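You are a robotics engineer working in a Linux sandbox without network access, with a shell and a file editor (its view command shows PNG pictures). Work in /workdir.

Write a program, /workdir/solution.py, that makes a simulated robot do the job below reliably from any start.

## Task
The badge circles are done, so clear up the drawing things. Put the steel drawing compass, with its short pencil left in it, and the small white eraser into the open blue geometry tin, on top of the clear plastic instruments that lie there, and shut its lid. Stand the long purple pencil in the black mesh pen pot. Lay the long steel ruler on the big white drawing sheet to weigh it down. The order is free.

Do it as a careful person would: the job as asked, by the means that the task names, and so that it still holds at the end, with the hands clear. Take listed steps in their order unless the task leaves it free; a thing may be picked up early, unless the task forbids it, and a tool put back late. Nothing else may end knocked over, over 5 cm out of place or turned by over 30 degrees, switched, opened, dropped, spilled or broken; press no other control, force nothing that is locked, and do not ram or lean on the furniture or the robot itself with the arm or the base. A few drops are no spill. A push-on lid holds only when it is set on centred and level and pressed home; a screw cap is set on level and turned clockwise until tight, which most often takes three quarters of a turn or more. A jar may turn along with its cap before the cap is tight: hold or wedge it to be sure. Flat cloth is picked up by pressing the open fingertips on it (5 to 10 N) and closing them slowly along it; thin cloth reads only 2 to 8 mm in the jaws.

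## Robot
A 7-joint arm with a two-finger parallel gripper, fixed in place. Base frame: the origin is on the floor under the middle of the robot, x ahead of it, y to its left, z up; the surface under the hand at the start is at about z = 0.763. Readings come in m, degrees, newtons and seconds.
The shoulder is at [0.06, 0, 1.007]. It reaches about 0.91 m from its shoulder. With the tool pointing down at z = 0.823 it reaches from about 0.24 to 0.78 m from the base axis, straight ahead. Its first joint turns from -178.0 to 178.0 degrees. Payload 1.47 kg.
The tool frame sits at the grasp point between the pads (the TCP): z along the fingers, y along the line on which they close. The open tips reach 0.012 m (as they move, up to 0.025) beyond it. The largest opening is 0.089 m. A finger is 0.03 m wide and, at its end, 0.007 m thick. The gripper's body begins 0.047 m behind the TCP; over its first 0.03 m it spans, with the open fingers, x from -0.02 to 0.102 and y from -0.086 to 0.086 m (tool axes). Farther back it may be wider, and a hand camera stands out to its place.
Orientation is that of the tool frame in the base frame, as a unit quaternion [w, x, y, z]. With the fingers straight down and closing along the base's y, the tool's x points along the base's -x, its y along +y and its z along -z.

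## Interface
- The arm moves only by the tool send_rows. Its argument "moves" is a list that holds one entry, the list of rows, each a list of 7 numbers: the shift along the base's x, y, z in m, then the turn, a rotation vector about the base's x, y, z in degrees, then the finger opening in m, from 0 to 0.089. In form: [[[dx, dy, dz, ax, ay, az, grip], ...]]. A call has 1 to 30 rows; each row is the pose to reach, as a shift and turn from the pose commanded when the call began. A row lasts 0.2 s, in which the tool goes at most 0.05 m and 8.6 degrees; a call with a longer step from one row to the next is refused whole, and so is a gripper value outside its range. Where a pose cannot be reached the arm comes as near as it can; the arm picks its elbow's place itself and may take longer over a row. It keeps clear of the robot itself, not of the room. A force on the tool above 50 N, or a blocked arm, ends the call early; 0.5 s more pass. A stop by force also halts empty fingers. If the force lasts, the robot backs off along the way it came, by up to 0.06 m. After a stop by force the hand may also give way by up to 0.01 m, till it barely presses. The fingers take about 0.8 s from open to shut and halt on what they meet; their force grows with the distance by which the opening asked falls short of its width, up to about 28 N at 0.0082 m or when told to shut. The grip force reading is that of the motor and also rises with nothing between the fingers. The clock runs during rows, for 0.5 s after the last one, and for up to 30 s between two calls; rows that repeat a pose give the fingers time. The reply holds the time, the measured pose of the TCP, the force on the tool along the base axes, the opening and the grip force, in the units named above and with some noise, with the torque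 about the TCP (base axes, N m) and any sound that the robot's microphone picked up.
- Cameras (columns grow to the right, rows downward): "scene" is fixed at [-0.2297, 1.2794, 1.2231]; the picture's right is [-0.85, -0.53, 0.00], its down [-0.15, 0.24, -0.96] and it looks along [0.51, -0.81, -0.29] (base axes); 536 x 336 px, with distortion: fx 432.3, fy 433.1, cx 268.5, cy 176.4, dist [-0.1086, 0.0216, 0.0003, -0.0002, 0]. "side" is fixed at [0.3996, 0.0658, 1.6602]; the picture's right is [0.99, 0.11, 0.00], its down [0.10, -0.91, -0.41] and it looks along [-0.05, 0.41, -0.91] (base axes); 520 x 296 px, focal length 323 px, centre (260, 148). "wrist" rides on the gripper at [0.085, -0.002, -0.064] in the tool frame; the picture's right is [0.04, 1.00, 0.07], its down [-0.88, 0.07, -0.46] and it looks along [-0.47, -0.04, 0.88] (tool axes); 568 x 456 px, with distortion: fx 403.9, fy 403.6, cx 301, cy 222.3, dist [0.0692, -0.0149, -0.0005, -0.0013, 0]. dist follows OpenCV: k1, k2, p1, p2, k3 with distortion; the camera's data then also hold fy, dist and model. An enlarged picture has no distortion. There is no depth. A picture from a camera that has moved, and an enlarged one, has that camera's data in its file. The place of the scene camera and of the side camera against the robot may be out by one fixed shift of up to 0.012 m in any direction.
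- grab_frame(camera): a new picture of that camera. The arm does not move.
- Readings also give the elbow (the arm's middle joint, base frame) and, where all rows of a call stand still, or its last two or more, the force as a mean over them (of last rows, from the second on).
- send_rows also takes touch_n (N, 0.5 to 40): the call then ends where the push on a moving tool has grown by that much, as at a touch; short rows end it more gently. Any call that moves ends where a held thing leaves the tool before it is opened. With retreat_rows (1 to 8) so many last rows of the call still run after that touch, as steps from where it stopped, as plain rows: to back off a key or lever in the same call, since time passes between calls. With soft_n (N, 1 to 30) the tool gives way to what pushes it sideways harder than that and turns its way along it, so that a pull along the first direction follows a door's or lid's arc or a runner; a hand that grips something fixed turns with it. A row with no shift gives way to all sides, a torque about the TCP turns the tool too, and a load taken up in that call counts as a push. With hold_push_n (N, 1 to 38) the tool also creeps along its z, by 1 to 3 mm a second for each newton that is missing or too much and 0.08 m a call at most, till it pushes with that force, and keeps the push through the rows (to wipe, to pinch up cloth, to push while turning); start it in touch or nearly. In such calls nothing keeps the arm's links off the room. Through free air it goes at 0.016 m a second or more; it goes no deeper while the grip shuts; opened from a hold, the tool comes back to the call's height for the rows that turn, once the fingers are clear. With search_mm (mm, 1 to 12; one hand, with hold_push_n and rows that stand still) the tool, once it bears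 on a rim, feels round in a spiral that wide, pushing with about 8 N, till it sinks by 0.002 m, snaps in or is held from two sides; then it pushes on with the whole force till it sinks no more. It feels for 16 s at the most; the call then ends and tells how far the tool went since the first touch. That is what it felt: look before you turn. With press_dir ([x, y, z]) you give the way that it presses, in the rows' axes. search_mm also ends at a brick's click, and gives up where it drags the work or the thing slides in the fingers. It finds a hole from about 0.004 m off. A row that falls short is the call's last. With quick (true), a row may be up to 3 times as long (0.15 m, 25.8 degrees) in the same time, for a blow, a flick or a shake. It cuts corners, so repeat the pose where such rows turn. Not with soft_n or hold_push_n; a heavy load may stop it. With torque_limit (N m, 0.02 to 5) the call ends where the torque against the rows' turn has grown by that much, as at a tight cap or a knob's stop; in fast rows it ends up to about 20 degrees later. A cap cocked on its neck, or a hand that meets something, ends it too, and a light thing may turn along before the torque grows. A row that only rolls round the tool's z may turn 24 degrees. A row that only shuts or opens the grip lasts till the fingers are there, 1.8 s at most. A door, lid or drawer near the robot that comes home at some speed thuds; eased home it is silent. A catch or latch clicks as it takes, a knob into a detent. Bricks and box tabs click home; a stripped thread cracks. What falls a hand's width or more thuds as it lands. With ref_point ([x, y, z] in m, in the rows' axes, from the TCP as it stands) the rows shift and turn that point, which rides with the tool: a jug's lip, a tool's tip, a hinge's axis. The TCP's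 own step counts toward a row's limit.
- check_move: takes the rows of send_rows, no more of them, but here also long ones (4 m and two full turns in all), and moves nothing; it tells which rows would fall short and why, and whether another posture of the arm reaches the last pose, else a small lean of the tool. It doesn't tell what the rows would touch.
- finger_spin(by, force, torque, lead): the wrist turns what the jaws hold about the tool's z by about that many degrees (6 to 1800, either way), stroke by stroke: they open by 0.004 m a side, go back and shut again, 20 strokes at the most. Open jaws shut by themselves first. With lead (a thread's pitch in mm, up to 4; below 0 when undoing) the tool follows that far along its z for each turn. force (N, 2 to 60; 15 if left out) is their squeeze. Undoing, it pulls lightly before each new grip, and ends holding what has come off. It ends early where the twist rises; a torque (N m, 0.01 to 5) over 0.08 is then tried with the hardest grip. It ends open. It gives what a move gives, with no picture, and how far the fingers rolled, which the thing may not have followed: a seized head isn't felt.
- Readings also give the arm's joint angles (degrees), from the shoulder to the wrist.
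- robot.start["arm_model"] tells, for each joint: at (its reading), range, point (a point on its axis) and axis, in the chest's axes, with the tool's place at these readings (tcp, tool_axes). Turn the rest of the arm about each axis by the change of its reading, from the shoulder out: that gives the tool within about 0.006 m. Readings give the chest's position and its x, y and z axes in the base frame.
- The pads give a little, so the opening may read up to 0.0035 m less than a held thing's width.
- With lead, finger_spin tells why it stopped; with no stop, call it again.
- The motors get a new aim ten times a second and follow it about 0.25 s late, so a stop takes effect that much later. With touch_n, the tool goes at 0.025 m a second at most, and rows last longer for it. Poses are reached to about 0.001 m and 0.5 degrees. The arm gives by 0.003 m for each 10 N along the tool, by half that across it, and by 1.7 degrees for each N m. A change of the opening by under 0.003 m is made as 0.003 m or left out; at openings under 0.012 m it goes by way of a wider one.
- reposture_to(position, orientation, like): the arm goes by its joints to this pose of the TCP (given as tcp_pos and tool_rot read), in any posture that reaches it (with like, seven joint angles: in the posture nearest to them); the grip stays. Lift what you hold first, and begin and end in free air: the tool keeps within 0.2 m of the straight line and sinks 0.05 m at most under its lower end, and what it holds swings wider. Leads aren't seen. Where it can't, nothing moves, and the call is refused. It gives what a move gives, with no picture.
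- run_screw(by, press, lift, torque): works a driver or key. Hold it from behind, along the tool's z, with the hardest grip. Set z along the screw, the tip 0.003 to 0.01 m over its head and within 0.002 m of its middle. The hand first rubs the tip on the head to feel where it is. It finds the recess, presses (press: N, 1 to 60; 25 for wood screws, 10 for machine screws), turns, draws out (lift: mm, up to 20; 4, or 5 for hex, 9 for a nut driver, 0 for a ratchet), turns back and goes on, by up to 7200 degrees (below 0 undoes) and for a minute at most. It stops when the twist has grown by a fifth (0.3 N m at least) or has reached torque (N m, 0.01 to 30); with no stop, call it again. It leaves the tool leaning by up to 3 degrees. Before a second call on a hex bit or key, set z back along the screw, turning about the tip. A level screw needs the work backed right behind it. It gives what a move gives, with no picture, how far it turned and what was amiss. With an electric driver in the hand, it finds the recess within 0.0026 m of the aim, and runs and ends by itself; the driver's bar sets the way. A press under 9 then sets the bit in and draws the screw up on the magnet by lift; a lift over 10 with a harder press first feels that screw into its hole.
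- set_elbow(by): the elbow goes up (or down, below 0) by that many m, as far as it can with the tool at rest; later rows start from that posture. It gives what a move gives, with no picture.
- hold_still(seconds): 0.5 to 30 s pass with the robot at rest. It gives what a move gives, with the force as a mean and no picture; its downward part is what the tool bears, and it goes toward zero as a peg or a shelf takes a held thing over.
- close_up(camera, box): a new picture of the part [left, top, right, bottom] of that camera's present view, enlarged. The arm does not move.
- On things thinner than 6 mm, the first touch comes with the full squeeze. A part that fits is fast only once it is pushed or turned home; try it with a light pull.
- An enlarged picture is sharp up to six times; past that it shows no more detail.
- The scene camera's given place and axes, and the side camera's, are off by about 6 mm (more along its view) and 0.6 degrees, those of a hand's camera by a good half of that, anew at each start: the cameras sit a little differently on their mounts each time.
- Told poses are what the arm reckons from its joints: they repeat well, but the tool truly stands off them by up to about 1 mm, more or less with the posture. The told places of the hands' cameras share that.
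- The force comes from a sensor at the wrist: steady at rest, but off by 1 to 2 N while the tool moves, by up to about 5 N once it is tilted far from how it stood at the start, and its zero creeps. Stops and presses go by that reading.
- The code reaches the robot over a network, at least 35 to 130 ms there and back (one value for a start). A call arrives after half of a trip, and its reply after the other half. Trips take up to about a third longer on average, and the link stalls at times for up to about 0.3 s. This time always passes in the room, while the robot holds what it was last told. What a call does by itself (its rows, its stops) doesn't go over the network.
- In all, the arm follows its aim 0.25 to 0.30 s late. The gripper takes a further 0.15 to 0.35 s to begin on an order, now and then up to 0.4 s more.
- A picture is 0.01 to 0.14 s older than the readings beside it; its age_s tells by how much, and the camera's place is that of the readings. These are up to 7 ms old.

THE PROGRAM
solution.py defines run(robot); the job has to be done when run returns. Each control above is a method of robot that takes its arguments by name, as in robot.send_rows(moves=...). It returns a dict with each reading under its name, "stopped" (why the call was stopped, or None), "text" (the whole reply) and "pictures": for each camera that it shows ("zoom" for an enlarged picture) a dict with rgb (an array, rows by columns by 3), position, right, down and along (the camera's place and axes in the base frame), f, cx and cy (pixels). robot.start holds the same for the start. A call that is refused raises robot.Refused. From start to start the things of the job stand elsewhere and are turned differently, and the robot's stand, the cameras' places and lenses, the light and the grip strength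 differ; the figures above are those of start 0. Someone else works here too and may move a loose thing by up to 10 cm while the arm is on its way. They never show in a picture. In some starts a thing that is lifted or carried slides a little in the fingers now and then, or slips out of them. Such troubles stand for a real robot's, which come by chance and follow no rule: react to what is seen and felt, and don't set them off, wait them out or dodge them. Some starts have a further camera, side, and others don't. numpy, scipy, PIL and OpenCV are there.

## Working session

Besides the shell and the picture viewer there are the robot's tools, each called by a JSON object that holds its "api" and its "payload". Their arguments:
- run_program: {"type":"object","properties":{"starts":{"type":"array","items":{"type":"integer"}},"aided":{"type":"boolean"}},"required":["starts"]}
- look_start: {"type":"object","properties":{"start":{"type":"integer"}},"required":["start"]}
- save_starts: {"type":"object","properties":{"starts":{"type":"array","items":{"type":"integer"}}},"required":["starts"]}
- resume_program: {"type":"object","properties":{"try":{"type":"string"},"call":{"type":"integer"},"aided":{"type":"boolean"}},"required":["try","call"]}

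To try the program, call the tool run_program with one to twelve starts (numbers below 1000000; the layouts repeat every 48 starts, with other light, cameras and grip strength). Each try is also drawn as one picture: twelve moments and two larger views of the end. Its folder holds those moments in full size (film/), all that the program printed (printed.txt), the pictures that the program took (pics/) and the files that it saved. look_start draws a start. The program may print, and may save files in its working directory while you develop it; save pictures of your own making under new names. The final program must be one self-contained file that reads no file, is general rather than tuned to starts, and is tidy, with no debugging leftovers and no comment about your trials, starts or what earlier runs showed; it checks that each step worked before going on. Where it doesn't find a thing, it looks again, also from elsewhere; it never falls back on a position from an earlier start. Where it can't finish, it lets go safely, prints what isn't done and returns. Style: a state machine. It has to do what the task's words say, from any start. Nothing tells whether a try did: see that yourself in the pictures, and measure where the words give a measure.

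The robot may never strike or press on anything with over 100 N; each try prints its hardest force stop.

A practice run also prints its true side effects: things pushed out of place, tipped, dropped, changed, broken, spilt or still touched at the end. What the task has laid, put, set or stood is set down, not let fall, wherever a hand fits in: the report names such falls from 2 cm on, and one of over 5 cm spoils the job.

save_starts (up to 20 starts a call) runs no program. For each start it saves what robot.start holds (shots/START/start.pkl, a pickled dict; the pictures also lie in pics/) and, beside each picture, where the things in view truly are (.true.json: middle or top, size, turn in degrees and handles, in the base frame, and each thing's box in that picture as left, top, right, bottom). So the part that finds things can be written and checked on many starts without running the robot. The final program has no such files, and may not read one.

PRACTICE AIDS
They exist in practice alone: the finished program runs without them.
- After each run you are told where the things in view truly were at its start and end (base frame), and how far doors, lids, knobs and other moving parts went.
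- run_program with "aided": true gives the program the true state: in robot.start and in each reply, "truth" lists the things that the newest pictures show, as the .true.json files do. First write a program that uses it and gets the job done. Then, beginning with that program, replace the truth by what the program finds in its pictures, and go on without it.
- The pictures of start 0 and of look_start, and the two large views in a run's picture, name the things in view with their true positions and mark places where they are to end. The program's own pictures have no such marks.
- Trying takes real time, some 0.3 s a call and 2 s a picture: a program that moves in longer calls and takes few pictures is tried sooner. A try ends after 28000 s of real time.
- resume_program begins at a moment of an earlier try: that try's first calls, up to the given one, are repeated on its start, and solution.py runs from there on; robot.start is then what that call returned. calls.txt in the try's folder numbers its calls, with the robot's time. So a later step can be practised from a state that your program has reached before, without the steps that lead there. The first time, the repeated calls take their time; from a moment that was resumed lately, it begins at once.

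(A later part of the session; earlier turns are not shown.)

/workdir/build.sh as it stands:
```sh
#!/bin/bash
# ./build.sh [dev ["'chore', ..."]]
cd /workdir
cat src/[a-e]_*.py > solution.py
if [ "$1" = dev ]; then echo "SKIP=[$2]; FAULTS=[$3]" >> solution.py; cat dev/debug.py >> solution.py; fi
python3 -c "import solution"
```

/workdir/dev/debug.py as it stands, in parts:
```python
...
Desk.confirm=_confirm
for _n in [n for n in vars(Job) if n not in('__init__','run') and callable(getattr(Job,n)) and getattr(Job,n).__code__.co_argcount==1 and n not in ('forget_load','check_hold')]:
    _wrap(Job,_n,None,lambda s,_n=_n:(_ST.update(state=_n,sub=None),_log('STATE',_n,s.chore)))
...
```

{"api": "run_program", "payload": {"starts": [31,48,49,50,51,52,53,59], "aided": true}}

```text
start 31: the program crashed; ended at 103 s after 47 calls; force stops 0; side effects: compass head is still touched; picture: runs/021_start31/film.png
truly, at the start (base frame, m): drawing compass middle [0.524, 0.53, 0.76], turned -37.0 degrees; geometry tin inside top [0.483, 0.206, 0.757], turned 107.0 degrees; eraser middle [0.693, 0.386, 0.761], turned -94.0 degrees; geometry tin lid middle [0.438, 0.192, 0.825], turned to 91.3 degrees (shut 0.0, open 115.0); long pencil middle [0.386, 0.459, 0.759], turned 105.0 degrees; pen pot top [0.082, 0.52, 0.759], turned 127.0 degrees; steel ruler middle [0.26, 0.343, 0.755], turned -45.0 degrees; drawing sheet middle [0.353, 0.715, 0.755], its own corners [[0.173, 0.74, 0.755], [0.39, 0.537, 0.755], [0.533, 0.691, 0.755], [0.316, 0.893, 0.755]], 100% lying open; protractor middle [0.495, 0.169, 0.758], turned 109.0 degrees; geometry tin middle [0.483, 0.206, 0.766], turned 107.0 degrees; set square middle [0.468, 0.257, 0.758], turned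 107.0 degrees
truly, at the end (base frame, m): drawing compass middle [0.524, 0.53, 0.76], turned -37.0 degrees; geometry tin inside top [0.483, 0.206, 0.757], turned 107.0 degrees; eraser middle [0.693, 0.386, 0.761], turned -94.0 degrees; geometry tin lid middle [0.423, 0.187, 0.822], turned to 110.3 degrees (shut 0.0, open 115.0); long pencil middle [0.386, 0.459, 0.759], turned 105.0 degrees; pen pot top [0.082, 0.52, 0.759], turned 127.0 degrees; steel ruler middle [0.26, 0.343, 0.755], turned -45.0 degrees; drawing sheet middle [0.353, 0.715, 0.755], its own corners [[0.173, 0.74, 0.755], [0.39, 0.537, 0.755], [0.533, 0.691, 0.755], [0.316, 0.893, 0.755]], 100% lying open; compass head middle [0.486, 0.519, 0.761], turned to 11.8 degrees (shut 0.0, open 48.0); compass needle leg middle [0.512, 0.548, 0.759], turned to 23.6 degrees (shut 6.0, open 90.0); short pencil middle [0.542, 0.532, 0.761], turned 39.0 degrees; compass clamp nut middle [0.56, 0.536, 0.761], turned to 0.0 degrees (shut 0.0, open 180.0); sketch pen middle [0.674, 0.631, 0.76], turned 51.0 degrees; pen cap middle [0.719, 0.596, 0.76], turned 51.0 degrees; sketch pen middle [0.697, 0.651, 0.76], turned 46.0 degrees; set square middle [0.468, 0.256, 0.758], turned 107.0 degrees
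truly, parts that move: geometry tin lid turns from 0 (shut) to 115 (open) degrees: 91.3 at the start, 91.3 to 110.3 on the way, 110.3 at the end; right table drawer slides from 0 (shut) to 300 (open) mm: 0 at the start, 0 to 0 on the way, 0 at the end; compass head turns from 0 (shut) to 48 (open) degrees: 11.8 at the start, 11.8 to 11.8 on the way, 11.8 at the end; compass needle leg turns from 6 (shut) to 90 (open) degrees: 23.6 at the start, 23.6 to 23.6 on the way, 23.6 at the end; compass clamp nut turns from 0 (shut) to 180 (open) degrees: 0 at the start, 0 to 0 on the way, 0 at the end
Traceback (most recent call last):
  File "solution.py", line 1496, in run
    try: job.run()
         ~~~~~~~^^
  File "solution.py", line 1008, in run
    state = state()
  File "solution.py", line 1448, in g
    r=f(self,*a,**k)
  File "solution.py", line 1173, in pick_compass
    self.take(compass, [pinch(head, yaw, pitch, 0.017) for pitch in (0, 8, 16, 24)
    ~~~~~~~~~^^^^^^^^^^^^^^^^^^^^^^^^^^^^^^^^^^^^^^^^^^^^^^^^^^^^^^^^^^^^^^^^^^^^^
  File "solution.py", line 1099, in take
    self.hold(place, arm.pose)
    ~~~~~~~~~^^^^^^^^^^^^^^^^^
  File "solution.py", line 1447, in g
    if before: before(self,*a)
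               ~~~~~~^^^^^^^^^
TypeError: <lambda>() takes from 1 to 2 positional arguments but 3 were given

start 48: the program crashed; ended at 86 s after 36 calls; force stops 0; side effects: compass head is still touched; picture: runs/021_start48/film.png
truly, at the start (base frame, m): drawing compass middle [0.536, 0.48, 0.76], turned -65.0 degrees; geometry tin inside top [0.493, 0.249, 0.756], turned 129.0 degrees; eraser middle [0.607, 0.299, 0.76], turned 153.0 degrees; geometry tin lid middle [0.445, 0.21, 0.821], turned to 108.8 degrees (shut 0.0, open 115.0); long pencil middle [0.309, 0.416, 0.758], turned 167.0 degrees; pen pot top [0.127, 0.443, 0.758], turned -159.0 degrees; steel ruler middle [0.33, 0.252, 0.755], turned 132.0 degrees; drawing sheet middle [0.394, 0.663, 0.754], its own corners [[0.216, 0.699, 0.754], [0.42, 0.483, 0.754], [0.573, 0.627, 0.754], [0.369, 0.843, 0.754]], 100% lying open; pen pot middle [0.127, 0.443, 0.803], turned -159.0 degrees
truly, at the end (base frame, m): drawing compass middle [0.536, 0.481, 0.76], turned -65.0 degrees; geometry tin inside top [0.493, 0.249, 0.756], turned 129.0 degrees; eraser middle [0.607, 0.299, 0.76], turned 153.0 degrees; geometry tin lid middle [0.445, 0.21, 0.821], turned to 108.8 degrees (shut 0.0, open 115.0); long pencil middle [0.309, 0.416, 0.758], turned 167.0 degrees; pen pot top [0.127, 0.443, 0.758], turned -159.0 degrees; steel ruler middle [0.33, 0.252, 0.755], turned 132.0 degrees; drawing sheet middle [0.394, 0.663, 0.754], its own corners [[0.216, 0.699, 0.754], [0.42, 0.483, 0.754], [0.573, 0.627, 0.754], [0.369, 0.843, 0.754]], 100% lying open; compass head middle [0.497, 0.489, 0.76], turned to 11.8 degrees (shut 0.0, open 48.0); compass needle leg middle [0.534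, 0.502, 0.758], turned to 23.6 degrees (shut 6.0, open 90.0); short pencil middle [0.552, 0.474, 0.76], turned 11.0 degrees; compass clamp nut middle [0.57, 0.469, 0.76], turned to 0.0 degrees (shut 0.0, open 180.0); set square middle [0.46, 0.29, 0.757], turned 129.0 degrees; sketch pen middle [0.709, 0.558, 0.759], turned 47.0 degrees; geometry tin middle [0.493, 0.249, 0.765], turned 129.0 degrees; sketch pen middle [0.733, 0.576, 0.759], turned 42.0 degrees
truly, parts that move: geometry tin lid turns from 0 (shut) to 115 (open) degrees: 108.8 at the start, 108.8 to 108.8 on the way, 108.8 at the end; compass head turns from 0 (shut) to 48 (open) degrees: 11.8 at the start, 11.8 to 11.8 on the way, 11.8 at the end; compass needle leg turns from 6 (shut) to 90 (open) degrees: 23.6 at the start, 23.6 to 23.6 on the way, 23.6 at the end; compass clamp nut turns from 0 (shut) to 180 (open) degrees: 0 at the start, 0 to 0 on the way, 0 at the end
Traceback (most recent call last):
  File "solution.py", line 1496, in run
    try: job.run()
         ~~~~~~~^^
  File "solution.py", line 1008, in run
    state = state()
  File "solution.py", line 1448, in g
    r=f(self,*a,**k)
  File "solution.py", line 1173, in pick_compass
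    self.take(compass, [pinch(head, yaw, pitch, 0.017) for pitch in (0, 8, 16, 24)
    ~~~~~~~~~^^^^^^^^^^^^^^^^^^^^^^^^^^^^^^^^^^^^^^^^^^^^^^^^^^^^^^^^^^^^^^^^^^^^^
  File "solution.py", line 1099, in take
    self.hold(place, arm.pose)
    ~~~~~~~~~^^^^^^^^^^^^^^^^^
  File "solution.py", line 1447, in g
    if before: before(self,*a)
               ~~~~~~^^^^^^^^^
TypeError: <lambda>() takes from 1 to 2 positional arguments but 3 were given

start 49: the program crashed; ended at 105 s after 47 calls; force stops 0; side effects: compass head is still touched; picture: runs/021_start49/film.png
truly, at the start (base frame, m): geometry tin inside top [0.507, 0.229, 0.76], turned 58.0 degrees; eraser middle [0.707, 0.289, 0.764], turned 88.0 degrees; geometry tin lid middle [0.465, 0.255, 0.828], turned to 93.5 degrees (shut 0.0, open 115.0); long pencil middle [0.398, 0.364, 0.762], turned 29.0 degrees; pen pot top [0.249, 0.42, 0.762], turned -51.0 degrees; steel ruler middle [0.236, 0.297, 0.759], turned -46.0 degrees; drawing sheet middle [0.372, 0.648, 0.758], its own corners [[0.193, 0.68, 0.758], [0.401, 0.469, 0.758], [0.551, 0.616, 0.758], [0.342, 0.828, 0.758]], 100% lying open; protractor middle [0.486, 0.196, 0.761], turned 60.0 degrees; geometry tin middle [0.507, 0.229, 0.769], turned 58.0 degrees; set square middle [0.535, 0.274, 0.761], turned 58.0 degrees
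truly, at the end (base frame, m): drawing compass middle [0.522, 0.473, 0.764], turned -47.0 degrees; geometry tin inside top [0.507, 0.229, 0.76], turned 58.0 degrees; eraser middle [0.707, 0.289, 0.764], turned 88.0 degrees; geometry tin lid middle [0.453, 0.263, 0.825], turned to 109.7 degrees (shut 0.0, open 115.0); long pencil middle [0.398, 0.364, 0.762], turned 29.0 degrees; pen pot top [0.249, 0.42, 0.762], turned -51.0 degrees; steel ruler middle [0.236, 0.297, 0.759], turned -46.0 degrees; drawing sheet middle [0.372, 0.648, 0.758], its own corners [[0.193, 0.68, 0.758], [0.401, 0.469, 0.758], [0.551, 0.616, 0.758], [0.342, 0.828, 0.758]], 100% lying open; compass head middle [0.482, 0.469, 0.764], turned to 11.8 degrees (shut 0.0, open 48.0); compass needle leg middle [0.514, 0.493, 0.762], turned to 23.6 degrees (shut 6.0, open 90.0); short pencil middle [0.54, 0.471, 0.764], turned 28.0 degrees; compass clamp nut middle [0.558, 0.472, 0.764], turned to 0.0 degrees (shut 0.0, open 180.0); set square middle [0.535, 0.275, 0.761], turned 58.0 degrees; sketch pen middle [0.689, 0.55, 0.763], turned 48.0 degrees; pen pot middle [0.249, 0.42, 0.807], turned -51.0 degrees; geometry tin middle [0.507, 0.229, 0.769], turned 58.0 degrees
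truly, parts that move: geometry tin lid turns from 0 (shut) to 115 (open) degrees: 93.5 at the start, 93.5 to 109.7 on the way, 109.7 at the end; right table drawer slides from 0 (shut) to 300 (open) mm: 0 at the start, 0 to 0 on the way, 0 at the end; compass head turns from 0 (shut) to 48 (open) degrees: 11.8 at the start, 11.8 to 11.8 on the way, 11.8 at the end; compass clamp nut turns from 0 (shut) to 180 (open) degrees: 0 at the start, 0 to 0 on the way, 0 at the end; compass needle leg turns from 6 (shut) to 90 (open) degrees: 23.6 at the start, 23.6 to 23.6 on the way, 23.6 at the end
Traceback (most recent call last):
  File "solution.py", line 1496, in run
    try: job.run()
         ~~~~~~~^^
  File "solution.py", line 1008, in run
    state = state()
  File "solution.py", line 1448, in g
    r=f(self,*a,**k)
  File "solution.py", line 1173, in pick_compass
    self.take(compass, [pinch(head, yaw, pitch, 0.017) for pitch in (0, 8, 16, 24)
    ~~~~~~~~~^^^^^^^^^^^^^^^^^^^^^^^^^^^^^^^^^^^^^^^^^^^^^^^^^^^^^^^^^^^^^^^^^^^^^
  File "solution.py", line 1099, in take
    self.hold(place, arm.pose)
    ~~~~~~~~~^^^^^^^^^^^^^^^^^
  File "solution.py", line 1447, in g
    if before: before(self,*a)
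               ~~~~~~^^^^^^^^^
TypeError: <lambda>() takes from 1 to 2 positional arguments but 3 were given

start 50: the program crashed; ended at 98 s after 45 calls; force stops 0; side effects: compass head is still touched; picture: runs/021_start50/film.png
truly, at the start (base frame, m): drawing compass middle [0.46, 0.502, 0.758], turned -43.0 degrees; geometry tin inside top [0.388, 0.319, 0.755], turned 143.0 degrees; eraser middle [0.671, 0.376, 0.759], turned 77.0 degrees; geometry tin lid middle [0.356, 0.276, 0.822], turned to 97.7 degrees (shut 0.0, open 115.0); long pencil middle [0.256, 0.402, 0.756], turned 54.0 degrees; pen pot top [0.021, 0.466, 0.757], turned -153.0 degrees; steel ruler middle [0.204, 0.302, 0.753], turned -33.0 degrees; drawing sheet middle [0.278, 0.677, 0.753], its own corners [[0.097, 0.694, 0.753], [0.322, 0.5, 0.753], [0.459, 0.659, 0.753], [0.234, 0.853, 0.753]], 100% lying open; protractor middle [0.419, 0.295, 0.755], turned 145.0 degrees; geometry tin middle [0.388, 0.319, 0.764], turned 143.0 degrees; set square middle [0.345, 0.35, 0.755], turned 143.0 degrees
truly, at the end (base frame, m): drawing compass middle [0.46, 0.502, 0.758], turned -43.0 degrees; geometry tin inside top [0.388, 0.319, 0.755], turned 143.0 degrees; eraser middle [0.671, 0.376, 0.759], turned 77.0 degrees; geometry tin lid middle [0.35, 0.268, 0.819], turned to 110.5 degrees (shut 0.0, open 115.0); long pencil middle [0.256, 0.402, 0.756], turned 54.0 degrees; pen pot top [0.021, 0.466, 0.757], turned -153.0 degrees; steel ruler middle [0.204, 0.302, 0.753], turned -33.0 degrees; drawing sheet middle [0.278, 0.677, 0.753], its own corners [[0.097, 0.694, 0.753], [0.322, 0.5, 0.753], [0.459, 0.659, 0.753], [0.234, 0.853, 0.753]], 100% lying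 open; compass head middle [0.421, 0.495, 0.758], turned to 11.8 degrees (shut 0.0, open 48.0); compass needle leg middle [0.45, 0.522, 0.756], turned to 23.6 degrees (shut 6.0, open 90.0); short pencil middle [0.478, 0.502, 0.758], turned 32.0 degrees; compass clamp nut middle [0.496, 0.504, 0.758], turned to 0.0 degrees (shut 0.0, open 180.0); set square middle [0.345, 0.35, 0.755], turned 143.0 degrees; geometry tin middle [0.388, 0.319, 0.764], turned 143.0 degrees; protractor middle [0.419, 0.295, 0.755], turned 145.0 degrees; sketch pen middle [0.602, 0.605, 0.758], turned 53.0 degrees
truly, parts that move: geometry tin lid turns from 0 (shut) to 115 (open) degrees: 97.7 at the start, 97.7 to 110.5 on the way, 110.5 at the end; right table drawer slides from 0 (shut) to 300 (open) mm: 0 at the start, 0 to 0 on the way, 0 at the end; compass clamp nut turns from 0 (shut) to 180 (open) degrees: 0 at the start, 0 to 0 on the way, 0 at the end; compass head turns from 0 (shut) to 48 (open) degrees: 11.8 at the start, 11.8 to 11.8 on the way, 11.8 at the end; compass needle leg turns from 6 (shut) to 90 (open) degrees: 23.6 at the start, 23.6 to 23.6 on the way, 23.6 at the end
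Traceback (most recent call last):
  File "solution.py", line 1496, in run
    try: job.run()
         ~~~~~~~^^
  File "solution.py", line 1008, in run
    state = state()
  File "solution.py", line 1448, in g
    r=f(self,*a,**k)
  File "solution.py", line 1173, in pick_compass
    self.take(compass, [pinch(head, yaw, pitch, 0.017) for pitch in (0, 8, 16, 24)
    ~~~~~~~~~^^^^^^^^^^^^^^^^^^^^^^^^^^^^^^^^^^^^^^^^^^^^^^^^^^^^^^^^^^^^^^^^^^^^^
  File "solution.py", line 1099, in take
    self.hold(place, arm.pose)
    ~~~~~~~~~^^^^^^^^^^^^^^^^^
  File "solution.py", line 1447, in g
    if before: before(self,*a)
               ~~~~~~^^^^^^^^^
TypeError: <lambda>() takes from 1 to 2 positional arguments but 3 were given

start 51: the program crashed; ended at 103 s after 45 calls; force stops 0; side effects: compass head is still touched; picture: runs/021_start51/film.png
truly, at the start (base frame, m): drawing compass middle [0.496, 0.553, 0.761], turned -41.0 degrees; geometry tin inside top [0.506, 0.307, 0.758], turned 112.0 degrees; eraser middle [0.664, 0.36, 0.762], turned 79.0 degrees; geometry tin lid middle [0.463, 0.29, 0.826], turned to 89.3 degrees (shut 0.0, open 115.0); long pencil middle [0.308, 0.438, 0.759], turned -69.0 degrees; pen pot top [0.045, 0.668, 0.76], turned -71.0 degrees; steel ruler middle [0.224, 0.402, 0.756], turned -36.0 degrees; drawing sheet middle [0.329, 0.737, 0.756], its own corners [[0.148, 0.755, 0.756], [0.373, 0.561, 0.756], [0.51, 0.72, 0.756], [0.285, 0.914, 0.756]], 100% lying open; pen pot middle [0.045, 0.668, 0.805], turned -71.0 degrees
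truly, at the end (base frame, m): drawing compass middle [0.496, 0.554, 0.761], turned -43.0 degrees; geometry tin inside top [0.506, 0.307, 0.758], turned 112.0 degrees; eraser middle [0.664, 0.36, 0.762], turned 79.0 degrees; geometry tin lid middle [0.447, 0.283, 0.823], turned to 110.0 degrees (shut 0.0, open 115.0); long pencil middle [0.308, 0.438, 0.759], turned -69.0 degrees; pen pot top [0.045, 0.668, 0.76], turned -71.0 degrees; steel ruler middle [0.224, 0.402, 0.756], turned -36.0 degrees; drawing sheet middle [0.329, 0.737, 0.756], its own corners [[0.148, 0.755, 0.756], [0.373, 0.561, 0.756], [0.51, 0.72, 0.756], [0.285, 0.914, 0.756]], 100% lying open; compass head middle [0.456, 0.547, 0.761], turned to 11.8 degrees (shut 0.0, open 48.0); compass needle leg middle [0.486, 0.573, 0.76], turned to 23.6 degrees (shut 6.0, open 90.0); short pencil middle [0.514, 0.554, 0.761], turned 32.0 degrees; compass clamp nut middle [0.532, 0.556, 0.761], turned to 0.0 degrees (shut 0.0, open 180.0); set square middle [0.485, 0.356, 0.758], turned 112.0 degrees; sketch pen middle [0.653, 0.665, 0.761], turned 53.0 degrees; geometry tin middle [0.506, 0.307, 0.767], turned 112.0 degrees; sketch pen middle [0.675, 0.685, 0.761], turned 48.0 degrees
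truly, parts that move: geometry tin lid turns from 0 (shut) to 115 (open) degrees: 89.3 at the start, 89.3 to 110 on the way, 110 at the end; compass head turns from 0 (shut) to 48 (open) degrees: 11.8 at the start, 11.8 to 11.8 on the way, 11.8 at the end; compass needle leg turns from 6 (shut) to 90 (open) degrees: 23.6 at the start, 23.6 to 23.6 on the way, 23.6 at the end; compass clamp nut turns from 0 (shut) to 180 (open) degrees: 0 at the start, 0 to 0 on the way, 0 at the end
Traceback (most recent call last):
  File "solution.py", line 1496, in run
    try: job.run()
         ~~~~~~~^^
  File "solution.py", line 1008, in run
    state = state()
  File "solution.py", line 1448, in g
    r=f(self,*a,**k)
  File "solution.py", line 1173, in pick_compass
    self.take(compass, [pinch(head, yaw, pitch, 0.017) for pitch in (0, 8, 16, 24)
    ~~~~~~~~~^^^^^^^^^^^^^^^^^^^^^^^^^^^^^^^^^^^^^^^^^^^^^^^^^^^^^^^^^^^^^^^^^^^^^
  File "solution.py", line 1099, in take
    self.hold(place, arm.pose)
    ~~~~~~~~~^^^^^^^^^^^^^^^^^
  File "solution.py", line 1447, in g
    if before: before(self,*a)
               ~~~~~~^^^^^^^^^
TypeError: <lambda>() takes from 1 to 2 positional arguments but 3 were given

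start 52: the program crashed; ended at 107 s after 47 calls; force stops 0; side effects: compass head is still touched; picture: runs/021_start52/film.png
truly, at the start (base frame, m): drawing compass middle [0.535, 0.464, 0.761], turned -50.0 degrees; geometry tin inside top [0.484, 0.233, 0.757], turned 149.0 degrees; eraser middle [0.629, 0.321, 0.761], turned -179.0 degrees; geometry tin lid middle [0.46, 0.195, 0.825], turned to 89.0 degrees (shut 0.0, open 115.0); long pencil middle [0.364, 0.344, 0.759], turned 83.0 degrees; pen pot top [0.098, 0.48, 0.759], turned 163.0 degrees; steel ruler middle [0.277, 0.313, 0.756], turned 127.0 degrees; drawing sheet middle [0.364, 0.647, 0.755], its own corners [[0.185, 0.679, 0.755], [0.394, 0.467, 0.755], [0.544, 0.615, 0.755], [0.335, 0.826, 0.755]], 100% lying open; geometry tin middle [0.484, 0.233, 0.766], turned 149.0 degrees; protractor middle [0.517, 0.213, 0.758], turned 151.0 degrees; set square middle [0.438, 0.261, 0.758], turned 149.0 degrees
truly, at the end (base frame, m): drawing compass middle [0.535, 0.464, 0.761], turned -50.0 degrees; geometry tin inside top [0.484, 0.233, 0.757], turned 149.0 degrees; eraser middle [0.629, 0.321, 0.761], turned -179.0 degrees; geometry tin lid middle [0.451, 0.18, 0.822], turned to 109.9 degrees (shut 0.0, open 115.0); long pencil middle [0.364, 0.344, 0.759], turned 83.0 degrees; pen pot top [0.098, 0.48, 0.759], turned 163.0 degrees; steel ruler middle [0.277, 0.313, 0.756], turned 127.0 degrees; drawing sheet middle [0.364, 0.647, 0.755], its own corners [[0.185, 0.679, 0.755], [0.394, 0.467, 0.755], [0.544, 0.615, 0.755], [0.335, 0.826, 0.755]], 100% lying open; compass head middle [0.495, 0.461, 0.761], turned to 11.8 degrees (shut 0.0, open 48.0); compass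 needle leg middle [0.527, 0.484, 0.759], turned to 23.6 degrees (shut 6.0, open 90.0); short pencil middle [0.552, 0.462, 0.761], turned 26.0 degrees; compass clamp nut middle [0.571, 0.462, 0.761], turned to 0.0 degrees (shut 0.0, open 180.0); set square middle [0.438, 0.261, 0.758], turned 149.0 degrees; sketch pen middle [0.682, 0.549, 0.76], turned 48.0 degrees; geometry tin middle [0.484, 0.233, 0.766], turned 149.0 degrees; sketch pen middle [0.705, 0.567, 0.76], turned 43.0 degrees
truly, parts that move: geometry tin lid turns from 0 (shut) to 115 (open) degrees: 89 at the start, 89 to 109.9 on the way, 109.9 at the end; compass head turns from 0 (shut) to 48 (open) degrees: 11.8 at the start, 11.8 to 11.8 on the way, 11.8 at the end; compass needle leg turns from 6 (shut) to 90 (open) degrees: 23.6 at the start, 23.6 to 23.6 on the way, 23.6 at the end; compass clamp nut turns from 0 (shut) to 180 (open) degrees: 0 at the start, 0 to 0 on the way, 0 at the end
Traceback (most recent call last):
  File "solution.py", line 1496, in run
    try: job.run()
         ~~~~~~~^^
  File "solution.py", line 1008, in run
    state = state()
  File "solution.py", line 1448, in g
    r=f(self,*a,**k)
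  File "solution.py", line 1173, in pick_compass
    self.take(compass, [pinch(head, yaw, pitch, 0.017) for pitch in (0, 8, 16, 24)
    ~~~~~~~~~^^^^^^^^^^^^^^^^^^^^^^^^^^^^^^^^^^^^^^^^^^^^^^^^^^^^^^^^^^^^^^^^^^^^^
  File "solution.py", line 1099, in take
    self.hold(place, arm.pose)
    ~~~~~~~~~^^^^^^^^^^^^^^^^^
  File "solution.py", line 1447, in g
    if before: before(self,*a)
               ~~~~~~^^^^^^^^^
TypeError: <lambda>() takes from 1 to 2 positional arguments but 3 were given

start 53: the program crashed; ended at 118 s after 57 calls; force stops 0; side effects: compass head is still touched; picture: runs/021_start53/film.png
truly, at the start (base frame, m): drawing compass middle [0.627, 0.431, 0.767], turned -68.0 degrees; geometry tin inside top [0.594, 0.186, 0.763], turned 107.0 degrees; eraser middle [0.722, 0.226, 0.767], turned 102.0 degrees; geometry tin lid middle [0.547, 0.172, 0.831], turned to 93.4 degrees (shut 0.0, open 115.0); long pencil middle [0.361, 0.387, 0.765], turned 107.0 degrees; pen pot top [0.283, 0.528, 0.765], turned -92.0 degrees; steel ruler middle [0.31, 0.285, 0.762], turned -48.0 degrees; drawing sheet middle [0.477, 0.627, 0.761], its own corners [[0.303, 0.678, 0.761], [0.488, 0.446, 0.761], [0.652, 0.576, 0.761], [0.467, 0.809, 0.761]], 100% lying open; pen pot middle [0.283, 0.528, 0.81], turned -92.0 degrees; compass head middle [0.588, 0.44, 0.767], turned to 11.8 degrees (shut 0.0, open 48.0); compass needle leg middle [0.626, 0.452, 0.765], turned to 23.6 degrees (shut 6.0, open 90.0); set square middle [0.579, 0.237, 0.764], turned 107.0 degrees; short pencil middle [0.643, 0.423, 0.767], turned 7.0 degrees; geometry tin middle [0.594, 0.186, 0.772], turned 107.0 degrees; compass clamp nut middle [0.661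, 0.417, 0.767], turned to 0.0 degrees (shut 0.0, open 180.0)
truly, at the end (base frame, m): drawing compass middle [0.627, 0.431, 0.767], turned -69.0 degrees; geometry tin inside top [0.594, 0.186, 0.763], turned 107.0 degrees; eraser middle [0.722, 0.226, 0.767], turned 102.0 degrees; geometry tin lid middle [0.533, 0.168, 0.828], turned to 110.1 degrees (shut 0.0, open 115.0); long pencil middle [0.361, 0.387, 0.765], turned 107.0 degrees; pen pot top [0.283, 0.528, 0.765], turned -92.0 degrees; steel ruler middle [0.31, 0.285, 0.762], turned -48.0 degrees; drawing sheet middle [0.477, 0.627, 0.761], its own corners [[0.303, 0.678, 0.761], [0.488, 0.446, 0.761], [0.652, 0.576, 0.761], [0.467, 0.809, 0.761]], 100% lying open; compass head middle [0.588, 0.442, 0.767], turned to 11.8 degrees (shut 0.0, open 48.0); compass needle leg middle [0.626, 0.453, 0.765], turned to 23.6 degrees (shut 6.0, open 90.0); short pencil middle [0.643, 0.423, 0.767], turned 6.0 degrees; compass clamp nut middle [0.66, 0.417, 0.767], turned to 0.0 degrees (shut 0.0, open 180.0); sketch pen middle [0.782, 0.496, 0.766], turned 42.0 degrees; set square middle [0.578, 0.237, 0.764], turned 107.0 degrees; sketch pen middle [0.807, 0.512, 0.766], turned 37.0 degrees; pen cap middle [0.821, 0.454, 0.766], turned 42.0 degrees
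truly, parts that move: geometry tin lid turns from 0 (shut) to 115 (open) degrees: 93.4 at the start, 93.4 to 110.1 on the way, 110.1 at the end; compass head turns from 0 (shut) to 48 (open) degrees: 11.8 at the start, 11.8 to 11.8 on the way, 11.8 at the end; compass needle leg turns from 6 (shut) to 90 (open) degrees: 23.6 at the start, 23.6 to 23.6 on the way, 23.6 at the end; compass clamp nut turns from 0 (shut) to 180 (open) degrees: 0 at the start, 0 to 0 on the way, 0 at the end
[42 pick_compass] compass: the compass is no longer where it was
Traceback (most recent call last):
  File "solution.py", line 1496, in run
    try: job.run()
         ~~~~~~~^^
  File "solution.py", line 1008, in run
    state = state()
  File "solution.py", line 1448, in g
    r=f(self,*a,**k)
  File "solution.py", line 1173, in pick_compass
    self.take(compass, [pinch(head, yaw, pitch, 0.017) for pitch in (0, 8, 16, 24)
    ~~~~~~~~~^^^^^^^^^^^^^^^^^^^^^^^^^^^^^^^^^^^^^^^^^^^^^^^^^^^^^^^^^^^^^^^^^^^^^
  File "solution.py", line 1099, in take
    self.hold(place, arm.pose)
    ~~~~~~~~~^^^^^^^^^^^^^^^^^
  File "solution.py", line 1447, in g
    if before: before(self,*a)
               ~~~~~~^^^^^^^^^
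TypeError: <lambda>() takes from 1 to 2 positional arguments but 3 were given

start 59: the program crashed; ended at 124 s after 60 calls; force stops 0; side effects: compass head is still touched; picture: runs/021_start59/film.png
truly, at the start (base frame, m): drawing compass middle [0.535, 0.459, 0.77], turned -31.0 degrees; geometry tin inside top [0.557, 0.242, 0.767], turned 140.0 degrees; eraser middle [0.671, 0.282, 0.771], turned -139.0 degrees; geometry tin lid middle [0.522, 0.2, 0.834], turned to 100.0 degrees (shut 0.0, open 115.0); long pencil middle [0.391, 0.348, 0.768], turned -102.0 degrees; pen pot top [0.096, 0.569, 0.769], turned 86.0 degrees; steel ruler middle [0.301, 0.287, 0.765], turned -50.0 degrees; drawing sheet middle [0.383, 0.642, 0.765], its own corners [[0.203, 0.669, 0.765], [0.418, 0.464, 0.765], [0.563, 0.616, 0.765], [0.348, 0.821, 0.765]], 100% lying open; set square middle [0.516, 0.276, 0.767], turned 140.0 degrees; geometry tin middle [0.557, 0.242, 0.776], turned 140.0 degrees; compass head middle [0.498, 0.443, 0.77], turned to 11.8 degrees (shut 0.0, open 48.0); protractor middle [0.587, 0.217, 0.767], turned 142.0 degrees; short pencil middle [0.552, 0.463, 0.77], turned 45.0 degrees; compass needle leg middle [0.521, 0.475, 0.768], turned to 23.6 degrees (shut 6.0, open 90.0); compass clamp nut middle [0.57, 0.468, 0.771], turned to 0.0 degrees (shut 0.0, open 180.0)
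truly, at the end (base frame, m): drawing compass middle [0.535, 0.459, 0.77], turned -31.0 degrees; geometry tin inside top [0.557, 0.242, 0.767], turned 140.0 degrees; eraser middle [0.671, 0.282, 0.771], turned -139.0 degrees; geometry tin lid middle [0.516, 0.193, 0.831], turned to 110.7 degrees (shut 0.0, open 115.0); long pencil middle [0.391, 0.348, 0.768], turned -102.0 degrees; pen pot top [0.096, 0.569, 0.769], turned 86.0 degrees; steel ruler middle [0.301, 0.287, 0.765], turned -50.0 degrees; drawing sheet middle [0.383, 0.642, 0.765], its own corners [[0.203, 0.669, 0.765], [0.418, 0.464, 0.765], [0.563, 0.616, 0.765], [0.348, 0.821, 0.765]], 100% lying open; compass head middle [0.498, 0.444, 0.77], turned to 11.8 degrees (shut 0.0, open 48.0); compass needle leg middle [0.521, 0.476, 0.768], turned to 23.6 degrees (shut 6.0, open 90.0); short pencil middle [0.552, 0.463, 0.771], turned 44.0 degrees; compass clamp nut middle [0.57, 0.468, 0.771], turned to 0.0 degrees (shut 0.0, open 180.0); set square middle [0.516, 0.276, 0.767], turned 140.0 degrees; geometry tin middle [0.557, 0.242, 0.776], turned 140.0 degrees; sketch pen middle [0.703, 0.555, 0.77], turned 50.0 degrees; protractor middle [0.587, 0.217, 0.767], turned 142.0 degrees
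truly, parts that move: geometry tin lid turns from 0 (shut) to 115 (open) degrees: 100 at the start, 100 to 110.7 on the way, 110.7 at the end; compass head turns from 0 (shut) to 48 (open) degrees: 11.8 at the start, 11.8 to 11.8 on the way, 11.8 at the end; compass needle leg turns from 6 (shut) to 90 (open) degrees: 23.6 at the start, 23.6 to 23.6 on the way, 23.6 at the end; compass clamp nut turns from 0 (shut) to 180 (open) degrees: 0 at the start, 0 to 0 on the way, 0 at the end; silver safety pin point turns from 0 (shut) to 28 (open) degrees: 0 at the start, 0 to 0 on the way, 0 at the end
[42 pick_compass] compass: the compass is no longer where it was
Traceback (most recent call last):
  File "solution.py", line 1496, in run
    try: job.run()
         ~~~~~~~^^
  File "solution.py", line 1008, in run
    state = state()
  File "solution.py", line 1448, in g
    r=f(self,*a,**k)
  File "solution.py", line 1173, in pick_compass
    self.take(compass, [pinch(head, yaw, pitch, 0.017) for pitch in (0, 8, 16, 24)
    ~~~~~~~~~^^^^^^^^^^^^^^^^^^^^^^^^^^^^^^^^^^^^^^^^^^^^^^^^^^^^^^^^^^^^^^^^^^^^^
  File "solution.py", line 1099, in take
    self.hold(place, arm.pose)
    ~~~~~~~~~^^^^^^^^^^^^^^^^^
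  File "solution.py", line 1447, in g
    if before: before(self,*a)
               ~~~~~~^^^^^^^^^
TypeError: <lambda>() takes from 1 to 2 positional arguments but 3 were given
```

```bash
cd /workdir && sed -i "s/not in ('forget_load','check_hold')/not in ('forget_load','check_hold','hold')/" dev/debug.py && rm -rf runs/021_*/pics && ./build.sh dev "" "'drop compass|move compass|aside compass','drop eraser|move eraser|aside eraser','move tin|move lid','drop ruler|move ruler|move sheet|aside ruler','drop pencil|move pencil|move pot|aside pencil'"; df -h /workdir | tail -1
```

```text
/dev/vda        252G  3.6G   78G   5% /
```

{"api": "run_program", "payload": {"starts": [48,49,50,51,52], "aided": true}}

```text
start 48: the program ran to its end; ended at 570 s after 312 calls; force stops 0; side effects: none; picture: runs/022_start48/film.png
truly, at the start (base frame, m): drawing compass middle [0.536, 0.48, 0.76], turned -65.0 degrees; geometry tin inside top [0.493, 0.249, 0.756], turned 129.0 degrees; eraser middle [0.607, 0.299, 0.76], turned 153.0 degrees; geometry tin lid middle [0.445, 0.21, 0.821], turned to 108.8 degrees (shut 0.0, open 115.0); long pencil middle [0.309, 0.416, 0.758], turned 167.0 degrees; pen pot top [0.127, 0.443, 0.758], turned -159.0 degrees; steel ruler middle [0.33, 0.252, 0.755], turned 132.0 degrees; drawing sheet middle [0.394, 0.663, 0.754], its own corners [[0.216, 0.699, 0.754], [0.42, 0.483, 0.754], [0.573, 0.627, 0.754], [0.369, 0.843, 0.754]], 100% lying open; pen pot middle [0.127, 0.443, 0.803], turned -159.0 degrees
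truly, at the end (base frame, m): drawing compass middle [0.482, 0.261, 0.763], turned -122.0 degrees; geometry tin inside top [0.494, 0.249, 0.756], turned 129.0 degrees; eraser middle [0.535, 0.202, 0.764], turned -141.0 degrees; geometry tin lid middle [0.496, 0.251, 0.777], turned to -0.0 degrees (shut 0.0, open 115.0); long pencil middle [0.115, 0.451, 0.828], turned 152.0 degrees; pen pot top [0.127, 0.443, 0.758], turned -159.0 degrees; steel ruler middle [0.399, 0.67, 0.755], turned 162.0 degrees; drawing sheet middle [0.395, 0.662, 0.754], its own corners [[0.216, 0.698, 0.754], [0.42, 0.482, 0.754], [0.573, 0.627, 0.754], [0.369, 0.842, 0.754]], 100% lying open; pen pot middle [0.127, 0.443, 0.803], turned -159.0 degrees; left table drawer middle [0.271, 0.529, 0.659], slid to 0.0 (shut 0.0, open 0.3); compass head middle [0.468, 0.298, 0.763], turned to 11.8 degrees (shut 0.0, open 48.0)
truly, parts that move: geometry tin lid turns from 0 (shut) to 115 (open) degrees: 108.8 at the start, -0 to 108.9 on the way, -0 at the end; compass head turns from 0 (shut) to 48 (open) degrees: 11.8 at the start, 11.8 to 11.8 on the way, 11.8 at the end; compass needle leg turns from 6 (shut) to 90 (open) degrees: 23.6 at the start, 23.6 to 23.6 on the way, 23.6 at the end; compass clamp nut turns from 0 (shut) to 180 (open) degrees: 0 at the start, 0 to 0 on the way, 0 at the end; left table drawer slides from 0 (shut) to 300 (open) mm: 0 at the start, 0 to 0 on the way, 0 at the end
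[41 lay_in_tin] compass: the arm was stopped: the held thing left the tool
[93 lay_in_tin] eraser: the arm was stopped: the held thing left the tool
[133 shut_lid] lid: the tin is no longer where it was
[184 slide_ruler] ruler: the ruler is no longer where it was
[286 stand_pencil] pencil: the pot is no longer where it was

start 49: the program ran to its end; ended at 840 s after 460 calls; force stops 0; side effects: none; picture: runs/022_start49/film.png
truly, at the start (base frame, m): geometry tin inside top [0.507, 0.229, 0.76], turned 58.0 degrees; eraser middle [0.707, 0.289, 0.764], turned 88.0 degrees; geometry tin lid middle [0.465, 0.255, 0.828], turned to 93.5 degrees (shut 0.0, open 115.0); long pencil middle [0.398, 0.364, 0.762], turned 29.0 degrees; pen pot top [0.249, 0.42, 0.762], turned -51.0 degrees; steel ruler middle [0.236, 0.297, 0.759], turned -46.0 degrees; drawing sheet middle [0.372, 0.648, 0.758], its own corners [[0.193, 0.68, 0.758], [0.401, 0.469, 0.758], [0.551, 0.616, 0.758], [0.342, 0.828, 0.758]], 100% lying open; protractor middle [0.486, 0.196, 0.761], turned 60.0 degrees; geometry tin middle [0.507, 0.229, 0.769], turned 58.0 degrees; set square middle [0.535, 0.274, 0.761], turned 58.0 degrees
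truly, at the end (base frame, m): geometry tin inside top [0.506, 0.229, 0.76], turned 58.0 degrees; eraser middle [0.541, 0.282, 0.767], turned -32.0 degrees; geometry tin lid middle [0.509, 0.227, 0.781], turned to -0.0 degrees (shut 0.0, open 115.0); long pencil middle [0.234, 0.438, 0.829], turned -45.0 degrees; pen pot top [0.241, 0.427, 0.762], turned -51.0 degrees; steel ruler middle [0.386, 0.651, 0.759], turned -71.0 degrees; drawing sheet middle [0.372, 0.65, 0.758], its own corners [[0.192, 0.681, 0.758], [0.402, 0.471, 0.758], [0.551, 0.619, 0.758], [0.341, 0.829, 0.758]], 100% lying open; pen pot middle [0.241, 0.427, 0.807], turned -51.0 degrees; left table drawer middle [0.251, 0.512, 0.663], slid to 0.0 (shut 0.0, open 0.3); compass head middle [0.475, 0.187, 0.767], turned to 11.8 degrees (shut 0.0, open 48.0); geometry tin middle [0.506, 0.229, 0.769], turned 58.0 degrees; short pencil middle [0.521, 0.221, 0.767], turned 62.0 degrees; set square middle [0.534, 0.274, 0.761], turned 58.0 degrees
truly, parts that move: geometry tin lid turns from 0 (shut) to 115 (open) degrees: 93.5 at the start, -0 to 110.1 on the way, -0 at the end; right table drawer slides from 0 (shut) to 300 (open) mm: 0 at the start, 0 to 0 on the way, 0 at the end; compass head turns from 0 (shut) to 48 (open) degrees: 11.8 at the start, 11.8 to 11.8 on the way, 11.8 at the end; compass clamp nut turns from 0 (shut) to 180 (open) degrees: 0 at the start, 0 to 0 on the way, 0 at the end; compass needle leg turns from 6 (shut) to 90 (open) degrees: 23.6 at the start, 23.5 to 23.6 on the way, 23.5 at the end; stapler arm turns from 0 (shut) to 6 (open) degrees: -0 at the start, -0 to -0 on the way, -0 at the end; left table drawer slides from 0 (shut) to 300 (open) mm: 0 at the start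, 0 to 0 on the way, 0 at the end
[52 lay_in_tin] compass: the arm was stopped: the held thing left the tool
[109 lay_in_tin] eraser: FAULT aside
[154 shut_lid] lid: the tin is no longer where it was
[238 lay_ruler] ruler: the arm was stopped: the held thing left the tool
[434 stand_pencil] pencil: the pot is no longer where it was

start 50: the program ran to its end; ended at 663 s after 399 calls; force stops 0; side effects: none; picture: runs/022_start50/film.png
truly, at the start (base frame, m): drawing compass middle [0.46, 0.502, 0.758], turned -43.0 degrees; geometry tin inside top [0.388, 0.319, 0.755], turned 143.0 degrees; eraser middle [0.671, 0.376, 0.759], turned 77.0 degrees; geometry tin lid middle [0.356, 0.276, 0.822], turned to 97.7 degrees (shut 0.0, open 115.0); long pencil middle [0.256, 0.402, 0.756], turned 54.0 degrees; pen pot top [0.021, 0.466, 0.757], turned -153.0 degrees; steel ruler middle [0.204, 0.302, 0.753], turned -33.0 degrees; drawing sheet middle [0.278, 0.677, 0.753], its own corners [[0.097, 0.694, 0.753], [0.322, 0.5, 0.753], [0.459, 0.659, 0.753], [0.234, 0.853, 0.753]], 100% lying open; protractor middle [0.419, 0.295, 0.755], turned 145.0 degrees; geometry tin middle [0.388, 0.319, 0.764], turned 143.0 degrees; set square middle [0.345, 0.35, 0.755], turned 143.0 degrees
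truly, at the end (base frame, m): drawing compass middle [0.373, 0.327, 0.761], turned -108.0 degrees; geometry tin inside top [0.388, 0.319, 0.755], turned 143.0 degrees; eraser middle [0.44, 0.283, 0.762], turned 54.0 degrees; geometry tin lid middle [0.39, 0.322, 0.775], turned to -0.0 degrees (shut 0.0, open 115.0); long pencil middle [0.009, 0.469, 0.824], turned -13.0 degrees; pen pot top [0.021, 0.466, 0.757], turned -153.0 degrees; steel ruler middle [0.282, 0.691, 0.754], turned -14.0 degrees; drawing sheet middle [0.278, 0.674, 0.753], its own corners [[0.097, 0.693, 0.753], [0.32, 0.498, 0.753], [0.459, 0.656, 0.753], [0.235, 0.851, 0.753]], 100% lying open; pen pot middle [0.021, 0.466, 0.802], turned -153.0 degrees; compass head middle [0.35, 0.36, 0.762], turned to 11.8 degrees (shut 0.0, open 48.0); left table drawer middle [0.17, 0.531, 0.658], slid to 0.0 (shut 0.0, open 0.3); set square middle [0.346, 0.351, 0.755], turned 143.0 degrees; short pencil middle [0.38, 0.311, 0.762], turned -33.0 degrees
truly, parts that move: geometry tin lid turns from 0 (shut) to 115 (open) degrees: 97.7 at the start, -0 to 110.6 on the way, -0 at the end; right table drawer slides from 0 (shut) to 300 (open) mm: 0 at the start, 0 to 0 on the way, 0 at the end; compass clamp nut turns from 0 (shut) to 180 (open) degrees: 0 at the start, 0 to 0 on the way, 0 at the end; compass head turns from 0 (shut) to 48 (open) degrees: 11.8 at the start, 11.8 to 11.8 on the way, 11.8 at the end; compass needle leg turns from 6 (shut) to 90 (open) degrees: 23.6 at the start, 23.6 to 23.6 on the way, 23.6 at the end; left table drawer slides from 0 (shut) to 300 (open) mm: 0 at the start, 0 to 0 on the way, 0 at the end; glue stick knob turns from 0 (shut) to 180 (open) degrees: -0 at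 the start, -0 to -0 on the way, -0 at the end; silver safety pin point turns from 0 (shut) to 28 (open) degrees: 0 at the start, 0 to 0 on the way, 0 at the end
[50 lay_in_tin] compass: the arm was stopped: the held thing left the tool
[105 lay_in_tin] eraser: FAULT aside
[230 lay_ruler] ruler: FAULT aside
[299 pick_ruler] ruler: the ruler is no longer where it was
[366 stand_pencil] pencil: the arm was stopped: the held thing left the tool

start 51: the program ran to its end; ended at 585 s after 328 calls; force stops 0; side effects: none; picture: runs/022_start51/film.png
truly, at the start (base frame, m): drawing compass middle [0.496, 0.553, 0.761], turned -41.0 degrees; geometry tin inside top [0.506, 0.307, 0.758], turned 112.0 degrees; eraser middle [0.664, 0.36, 0.762], turned 79.0 degrees; geometry tin lid middle [0.463, 0.29, 0.826], turned to 89.3 degrees (shut 0.0, open 115.0); long pencil middle [0.308, 0.438, 0.759], turned -69.0 degrees; pen pot top [0.045, 0.668, 0.76], turned -71.0 degrees; steel ruler middle [0.224, 0.402, 0.756], turned -36.0 degrees; drawing sheet middle [0.329, 0.737, 0.756], its own corners [[0.148, 0.755, 0.756], [0.373, 0.561, 0.756], [0.51, 0.72, 0.756], [0.285, 0.914, 0.756]], 100% lying open; pen pot middle [0.045, 0.668, 0.805], turned -71.0 degrees
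truly, at the end (base frame, m): drawing compass middle [0.521, 0.296, 0.764], turned 40.0 degrees; geometry tin inside top [0.507, 0.308, 0.758], turned 112.0 degrees; eraser middle [0.485, 0.367, 0.765], turned 22.0 degrees; geometry tin lid middle [0.509, 0.309, 0.778], turned to -0.0 degrees (shut 0.0, open 115.0); long pencil middle [0.03, 0.67, 0.829], turned 160.0 degrees; pen pot top [0.045, 0.668, 0.76], turned -71.0 degrees; steel ruler middle [0.341, 0.74, 0.757], turned -68.0 degrees; drawing sheet middle [0.329, 0.736, 0.756], its own corners [[0.148, 0.754, 0.756], [0.373, 0.56, 0.756], [0.51, 0.719, 0.756], [0.285, 0.913, 0.756]], 100% lying open; pen pot middle [0.045, 0.668, 0.805], turned -71.0 degrees; paper offcut middle [0.081, 0.879, 0.756], its own corners [[0.041, 0.876, 0.756], [0.114, 0.858, 0.756], [0.12, 0.881, 0.756], [0.047, 0.899, 0.756]], 100% lying open; left table drawer middle [0.22, 0.591, 0.661], slid to 0.0 (shut 0.0, open 0.3)
truly, parts that move: geometry tin lid turns from 0 (shut) to 115 (open) degrees: 89.3 at the start, -0 to 110.6 on the way, -0 at the end; compass head turns from 0 (shut) to 48 (open) degrees: 11.8 at the start, 11.8 to 11.8 on the way, 11.8 at the end; compass needle leg turns from 6 (shut) to 90 (open) degrees: 23.6 at the start, 23.6 to 23.6 on the way, 23.6 at the end; compass clamp nut turns from 0 (shut) to 180 (open) degrees: 0 at the start, 0 to 0 on the way, 0 at the end; left table drawer slides from 0 (shut) to 300 (open) mm: 0 at the start, 0 to 0 on the way, 0 at the end
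[51 lay_in_tin] compass: the tin is no longer where it was
[64 lay_in_tin] compass: FAULT aside
[111 pick_eraser] eraser: the eraser is no longer where it was
[191 slide_ruler] ruler: the ruler is no longer where it was
[291 stand_pencil] pencil: FAULT aside

start 52: the program ran to its end; ended at 524 s after 296 calls; force stops 0; side effects: ruler was dropped, not set down; steel ruler was let fall 10 cm into its place; picture: runs/022_start52/film.png
truly, at the start (base frame, m): drawing compass middle [0.535, 0.464, 0.761], turned -50.0 degrees; geometry tin inside top [0.484, 0.233, 0.757], turned 149.0 degrees; eraser middle [0.629, 0.321, 0.761], turned -179.0 degrees; geometry tin lid middle [0.46, 0.195, 0.825], turned to 89.0 degrees (shut 0.0, open 115.0); long pencil middle [0.364, 0.344, 0.759], turned 83.0 degrees; pen pot top [0.098, 0.48, 0.759], turned 163.0 degrees; steel ruler middle [0.277, 0.313, 0.756], turned 127.0 degrees; drawing sheet middle [0.364, 0.647, 0.755], its own corners [[0.185, 0.679, 0.755], [0.394, 0.467, 0.755], [0.544, 0.615, 0.755], [0.335, 0.826, 0.755]], 100% lying open; geometry tin middle [0.484, 0.233, 0.766], turned 149.0 degrees; protractor middle [0.517, 0.213, 0.758], turned 151.0 degrees; set square middle [0.438, 0.261, 0.758], turned 149.0 degrees
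truly, at the end (base frame, m): drawing compass middle [0.469, 0.242, 0.764], turned -103.0 degrees; geometry tin inside top [0.485, 0.234, 0.757], turned 149.0 degrees; eraser middle [0.539, 0.202, 0.765], turned -121.0 degrees; geometry tin lid middle [0.486, 0.237, 0.778], turned to -0.0 degrees (shut 0.0, open 115.0); long pencil middle [0.086, 0.482, 0.826], turned -19.0 degrees; pen pot top [0.098, 0.48, 0.759], turned 163.0 degrees; steel ruler middle [0.371, 0.642, 0.756], turned 102.0 degrees; drawing sheet middle [0.365, 0.647, 0.755], its own corners [[0.186, 0.679, 0.755], [0.394, 0.467, 0.755], [0.544, 0.614, 0.755], [0.336, 0.826, 0.755]], 100% lying open; pen pot middle [0.098, 0.48, 0.804], turned 163.0 degrees
truly, parts that move: geometry tin lid turns from 0 (shut) to 115 (open) degrees: 89 at the start, -0 to 110.7 on the way, -0 at the end; compass head turns from 0 (shut) to 48 (open) degrees: 11.8 at the start, 11.8 to 11.8 on the way, 11.8 at the end; compass needle leg turns from 6 (shut) to 90 (open) degrees: 23.6 at the start, 23.6 to 23.6 on the way, 23.6 at the end; compass clamp nut turns from 0 (shut) to 180 (open) degrees: 0 at the start, 0 to 0 on the way, 0 at the end
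[52 lay_in_tin] compass: the arm was stopped: the held thing left the tool
[105 lay_in_tin] eraser: the arm was stopped: the held thing left the tool
[145 shut_lid] lid: the tin is no longer where it was
[158 shut_lid] lid: the tin is no longer where it was
[244 lay_ruler] ruler: the arm was stopped: the held thing left the tool
[270 stand_pencil] pencil: the pot is no longer where it was
```

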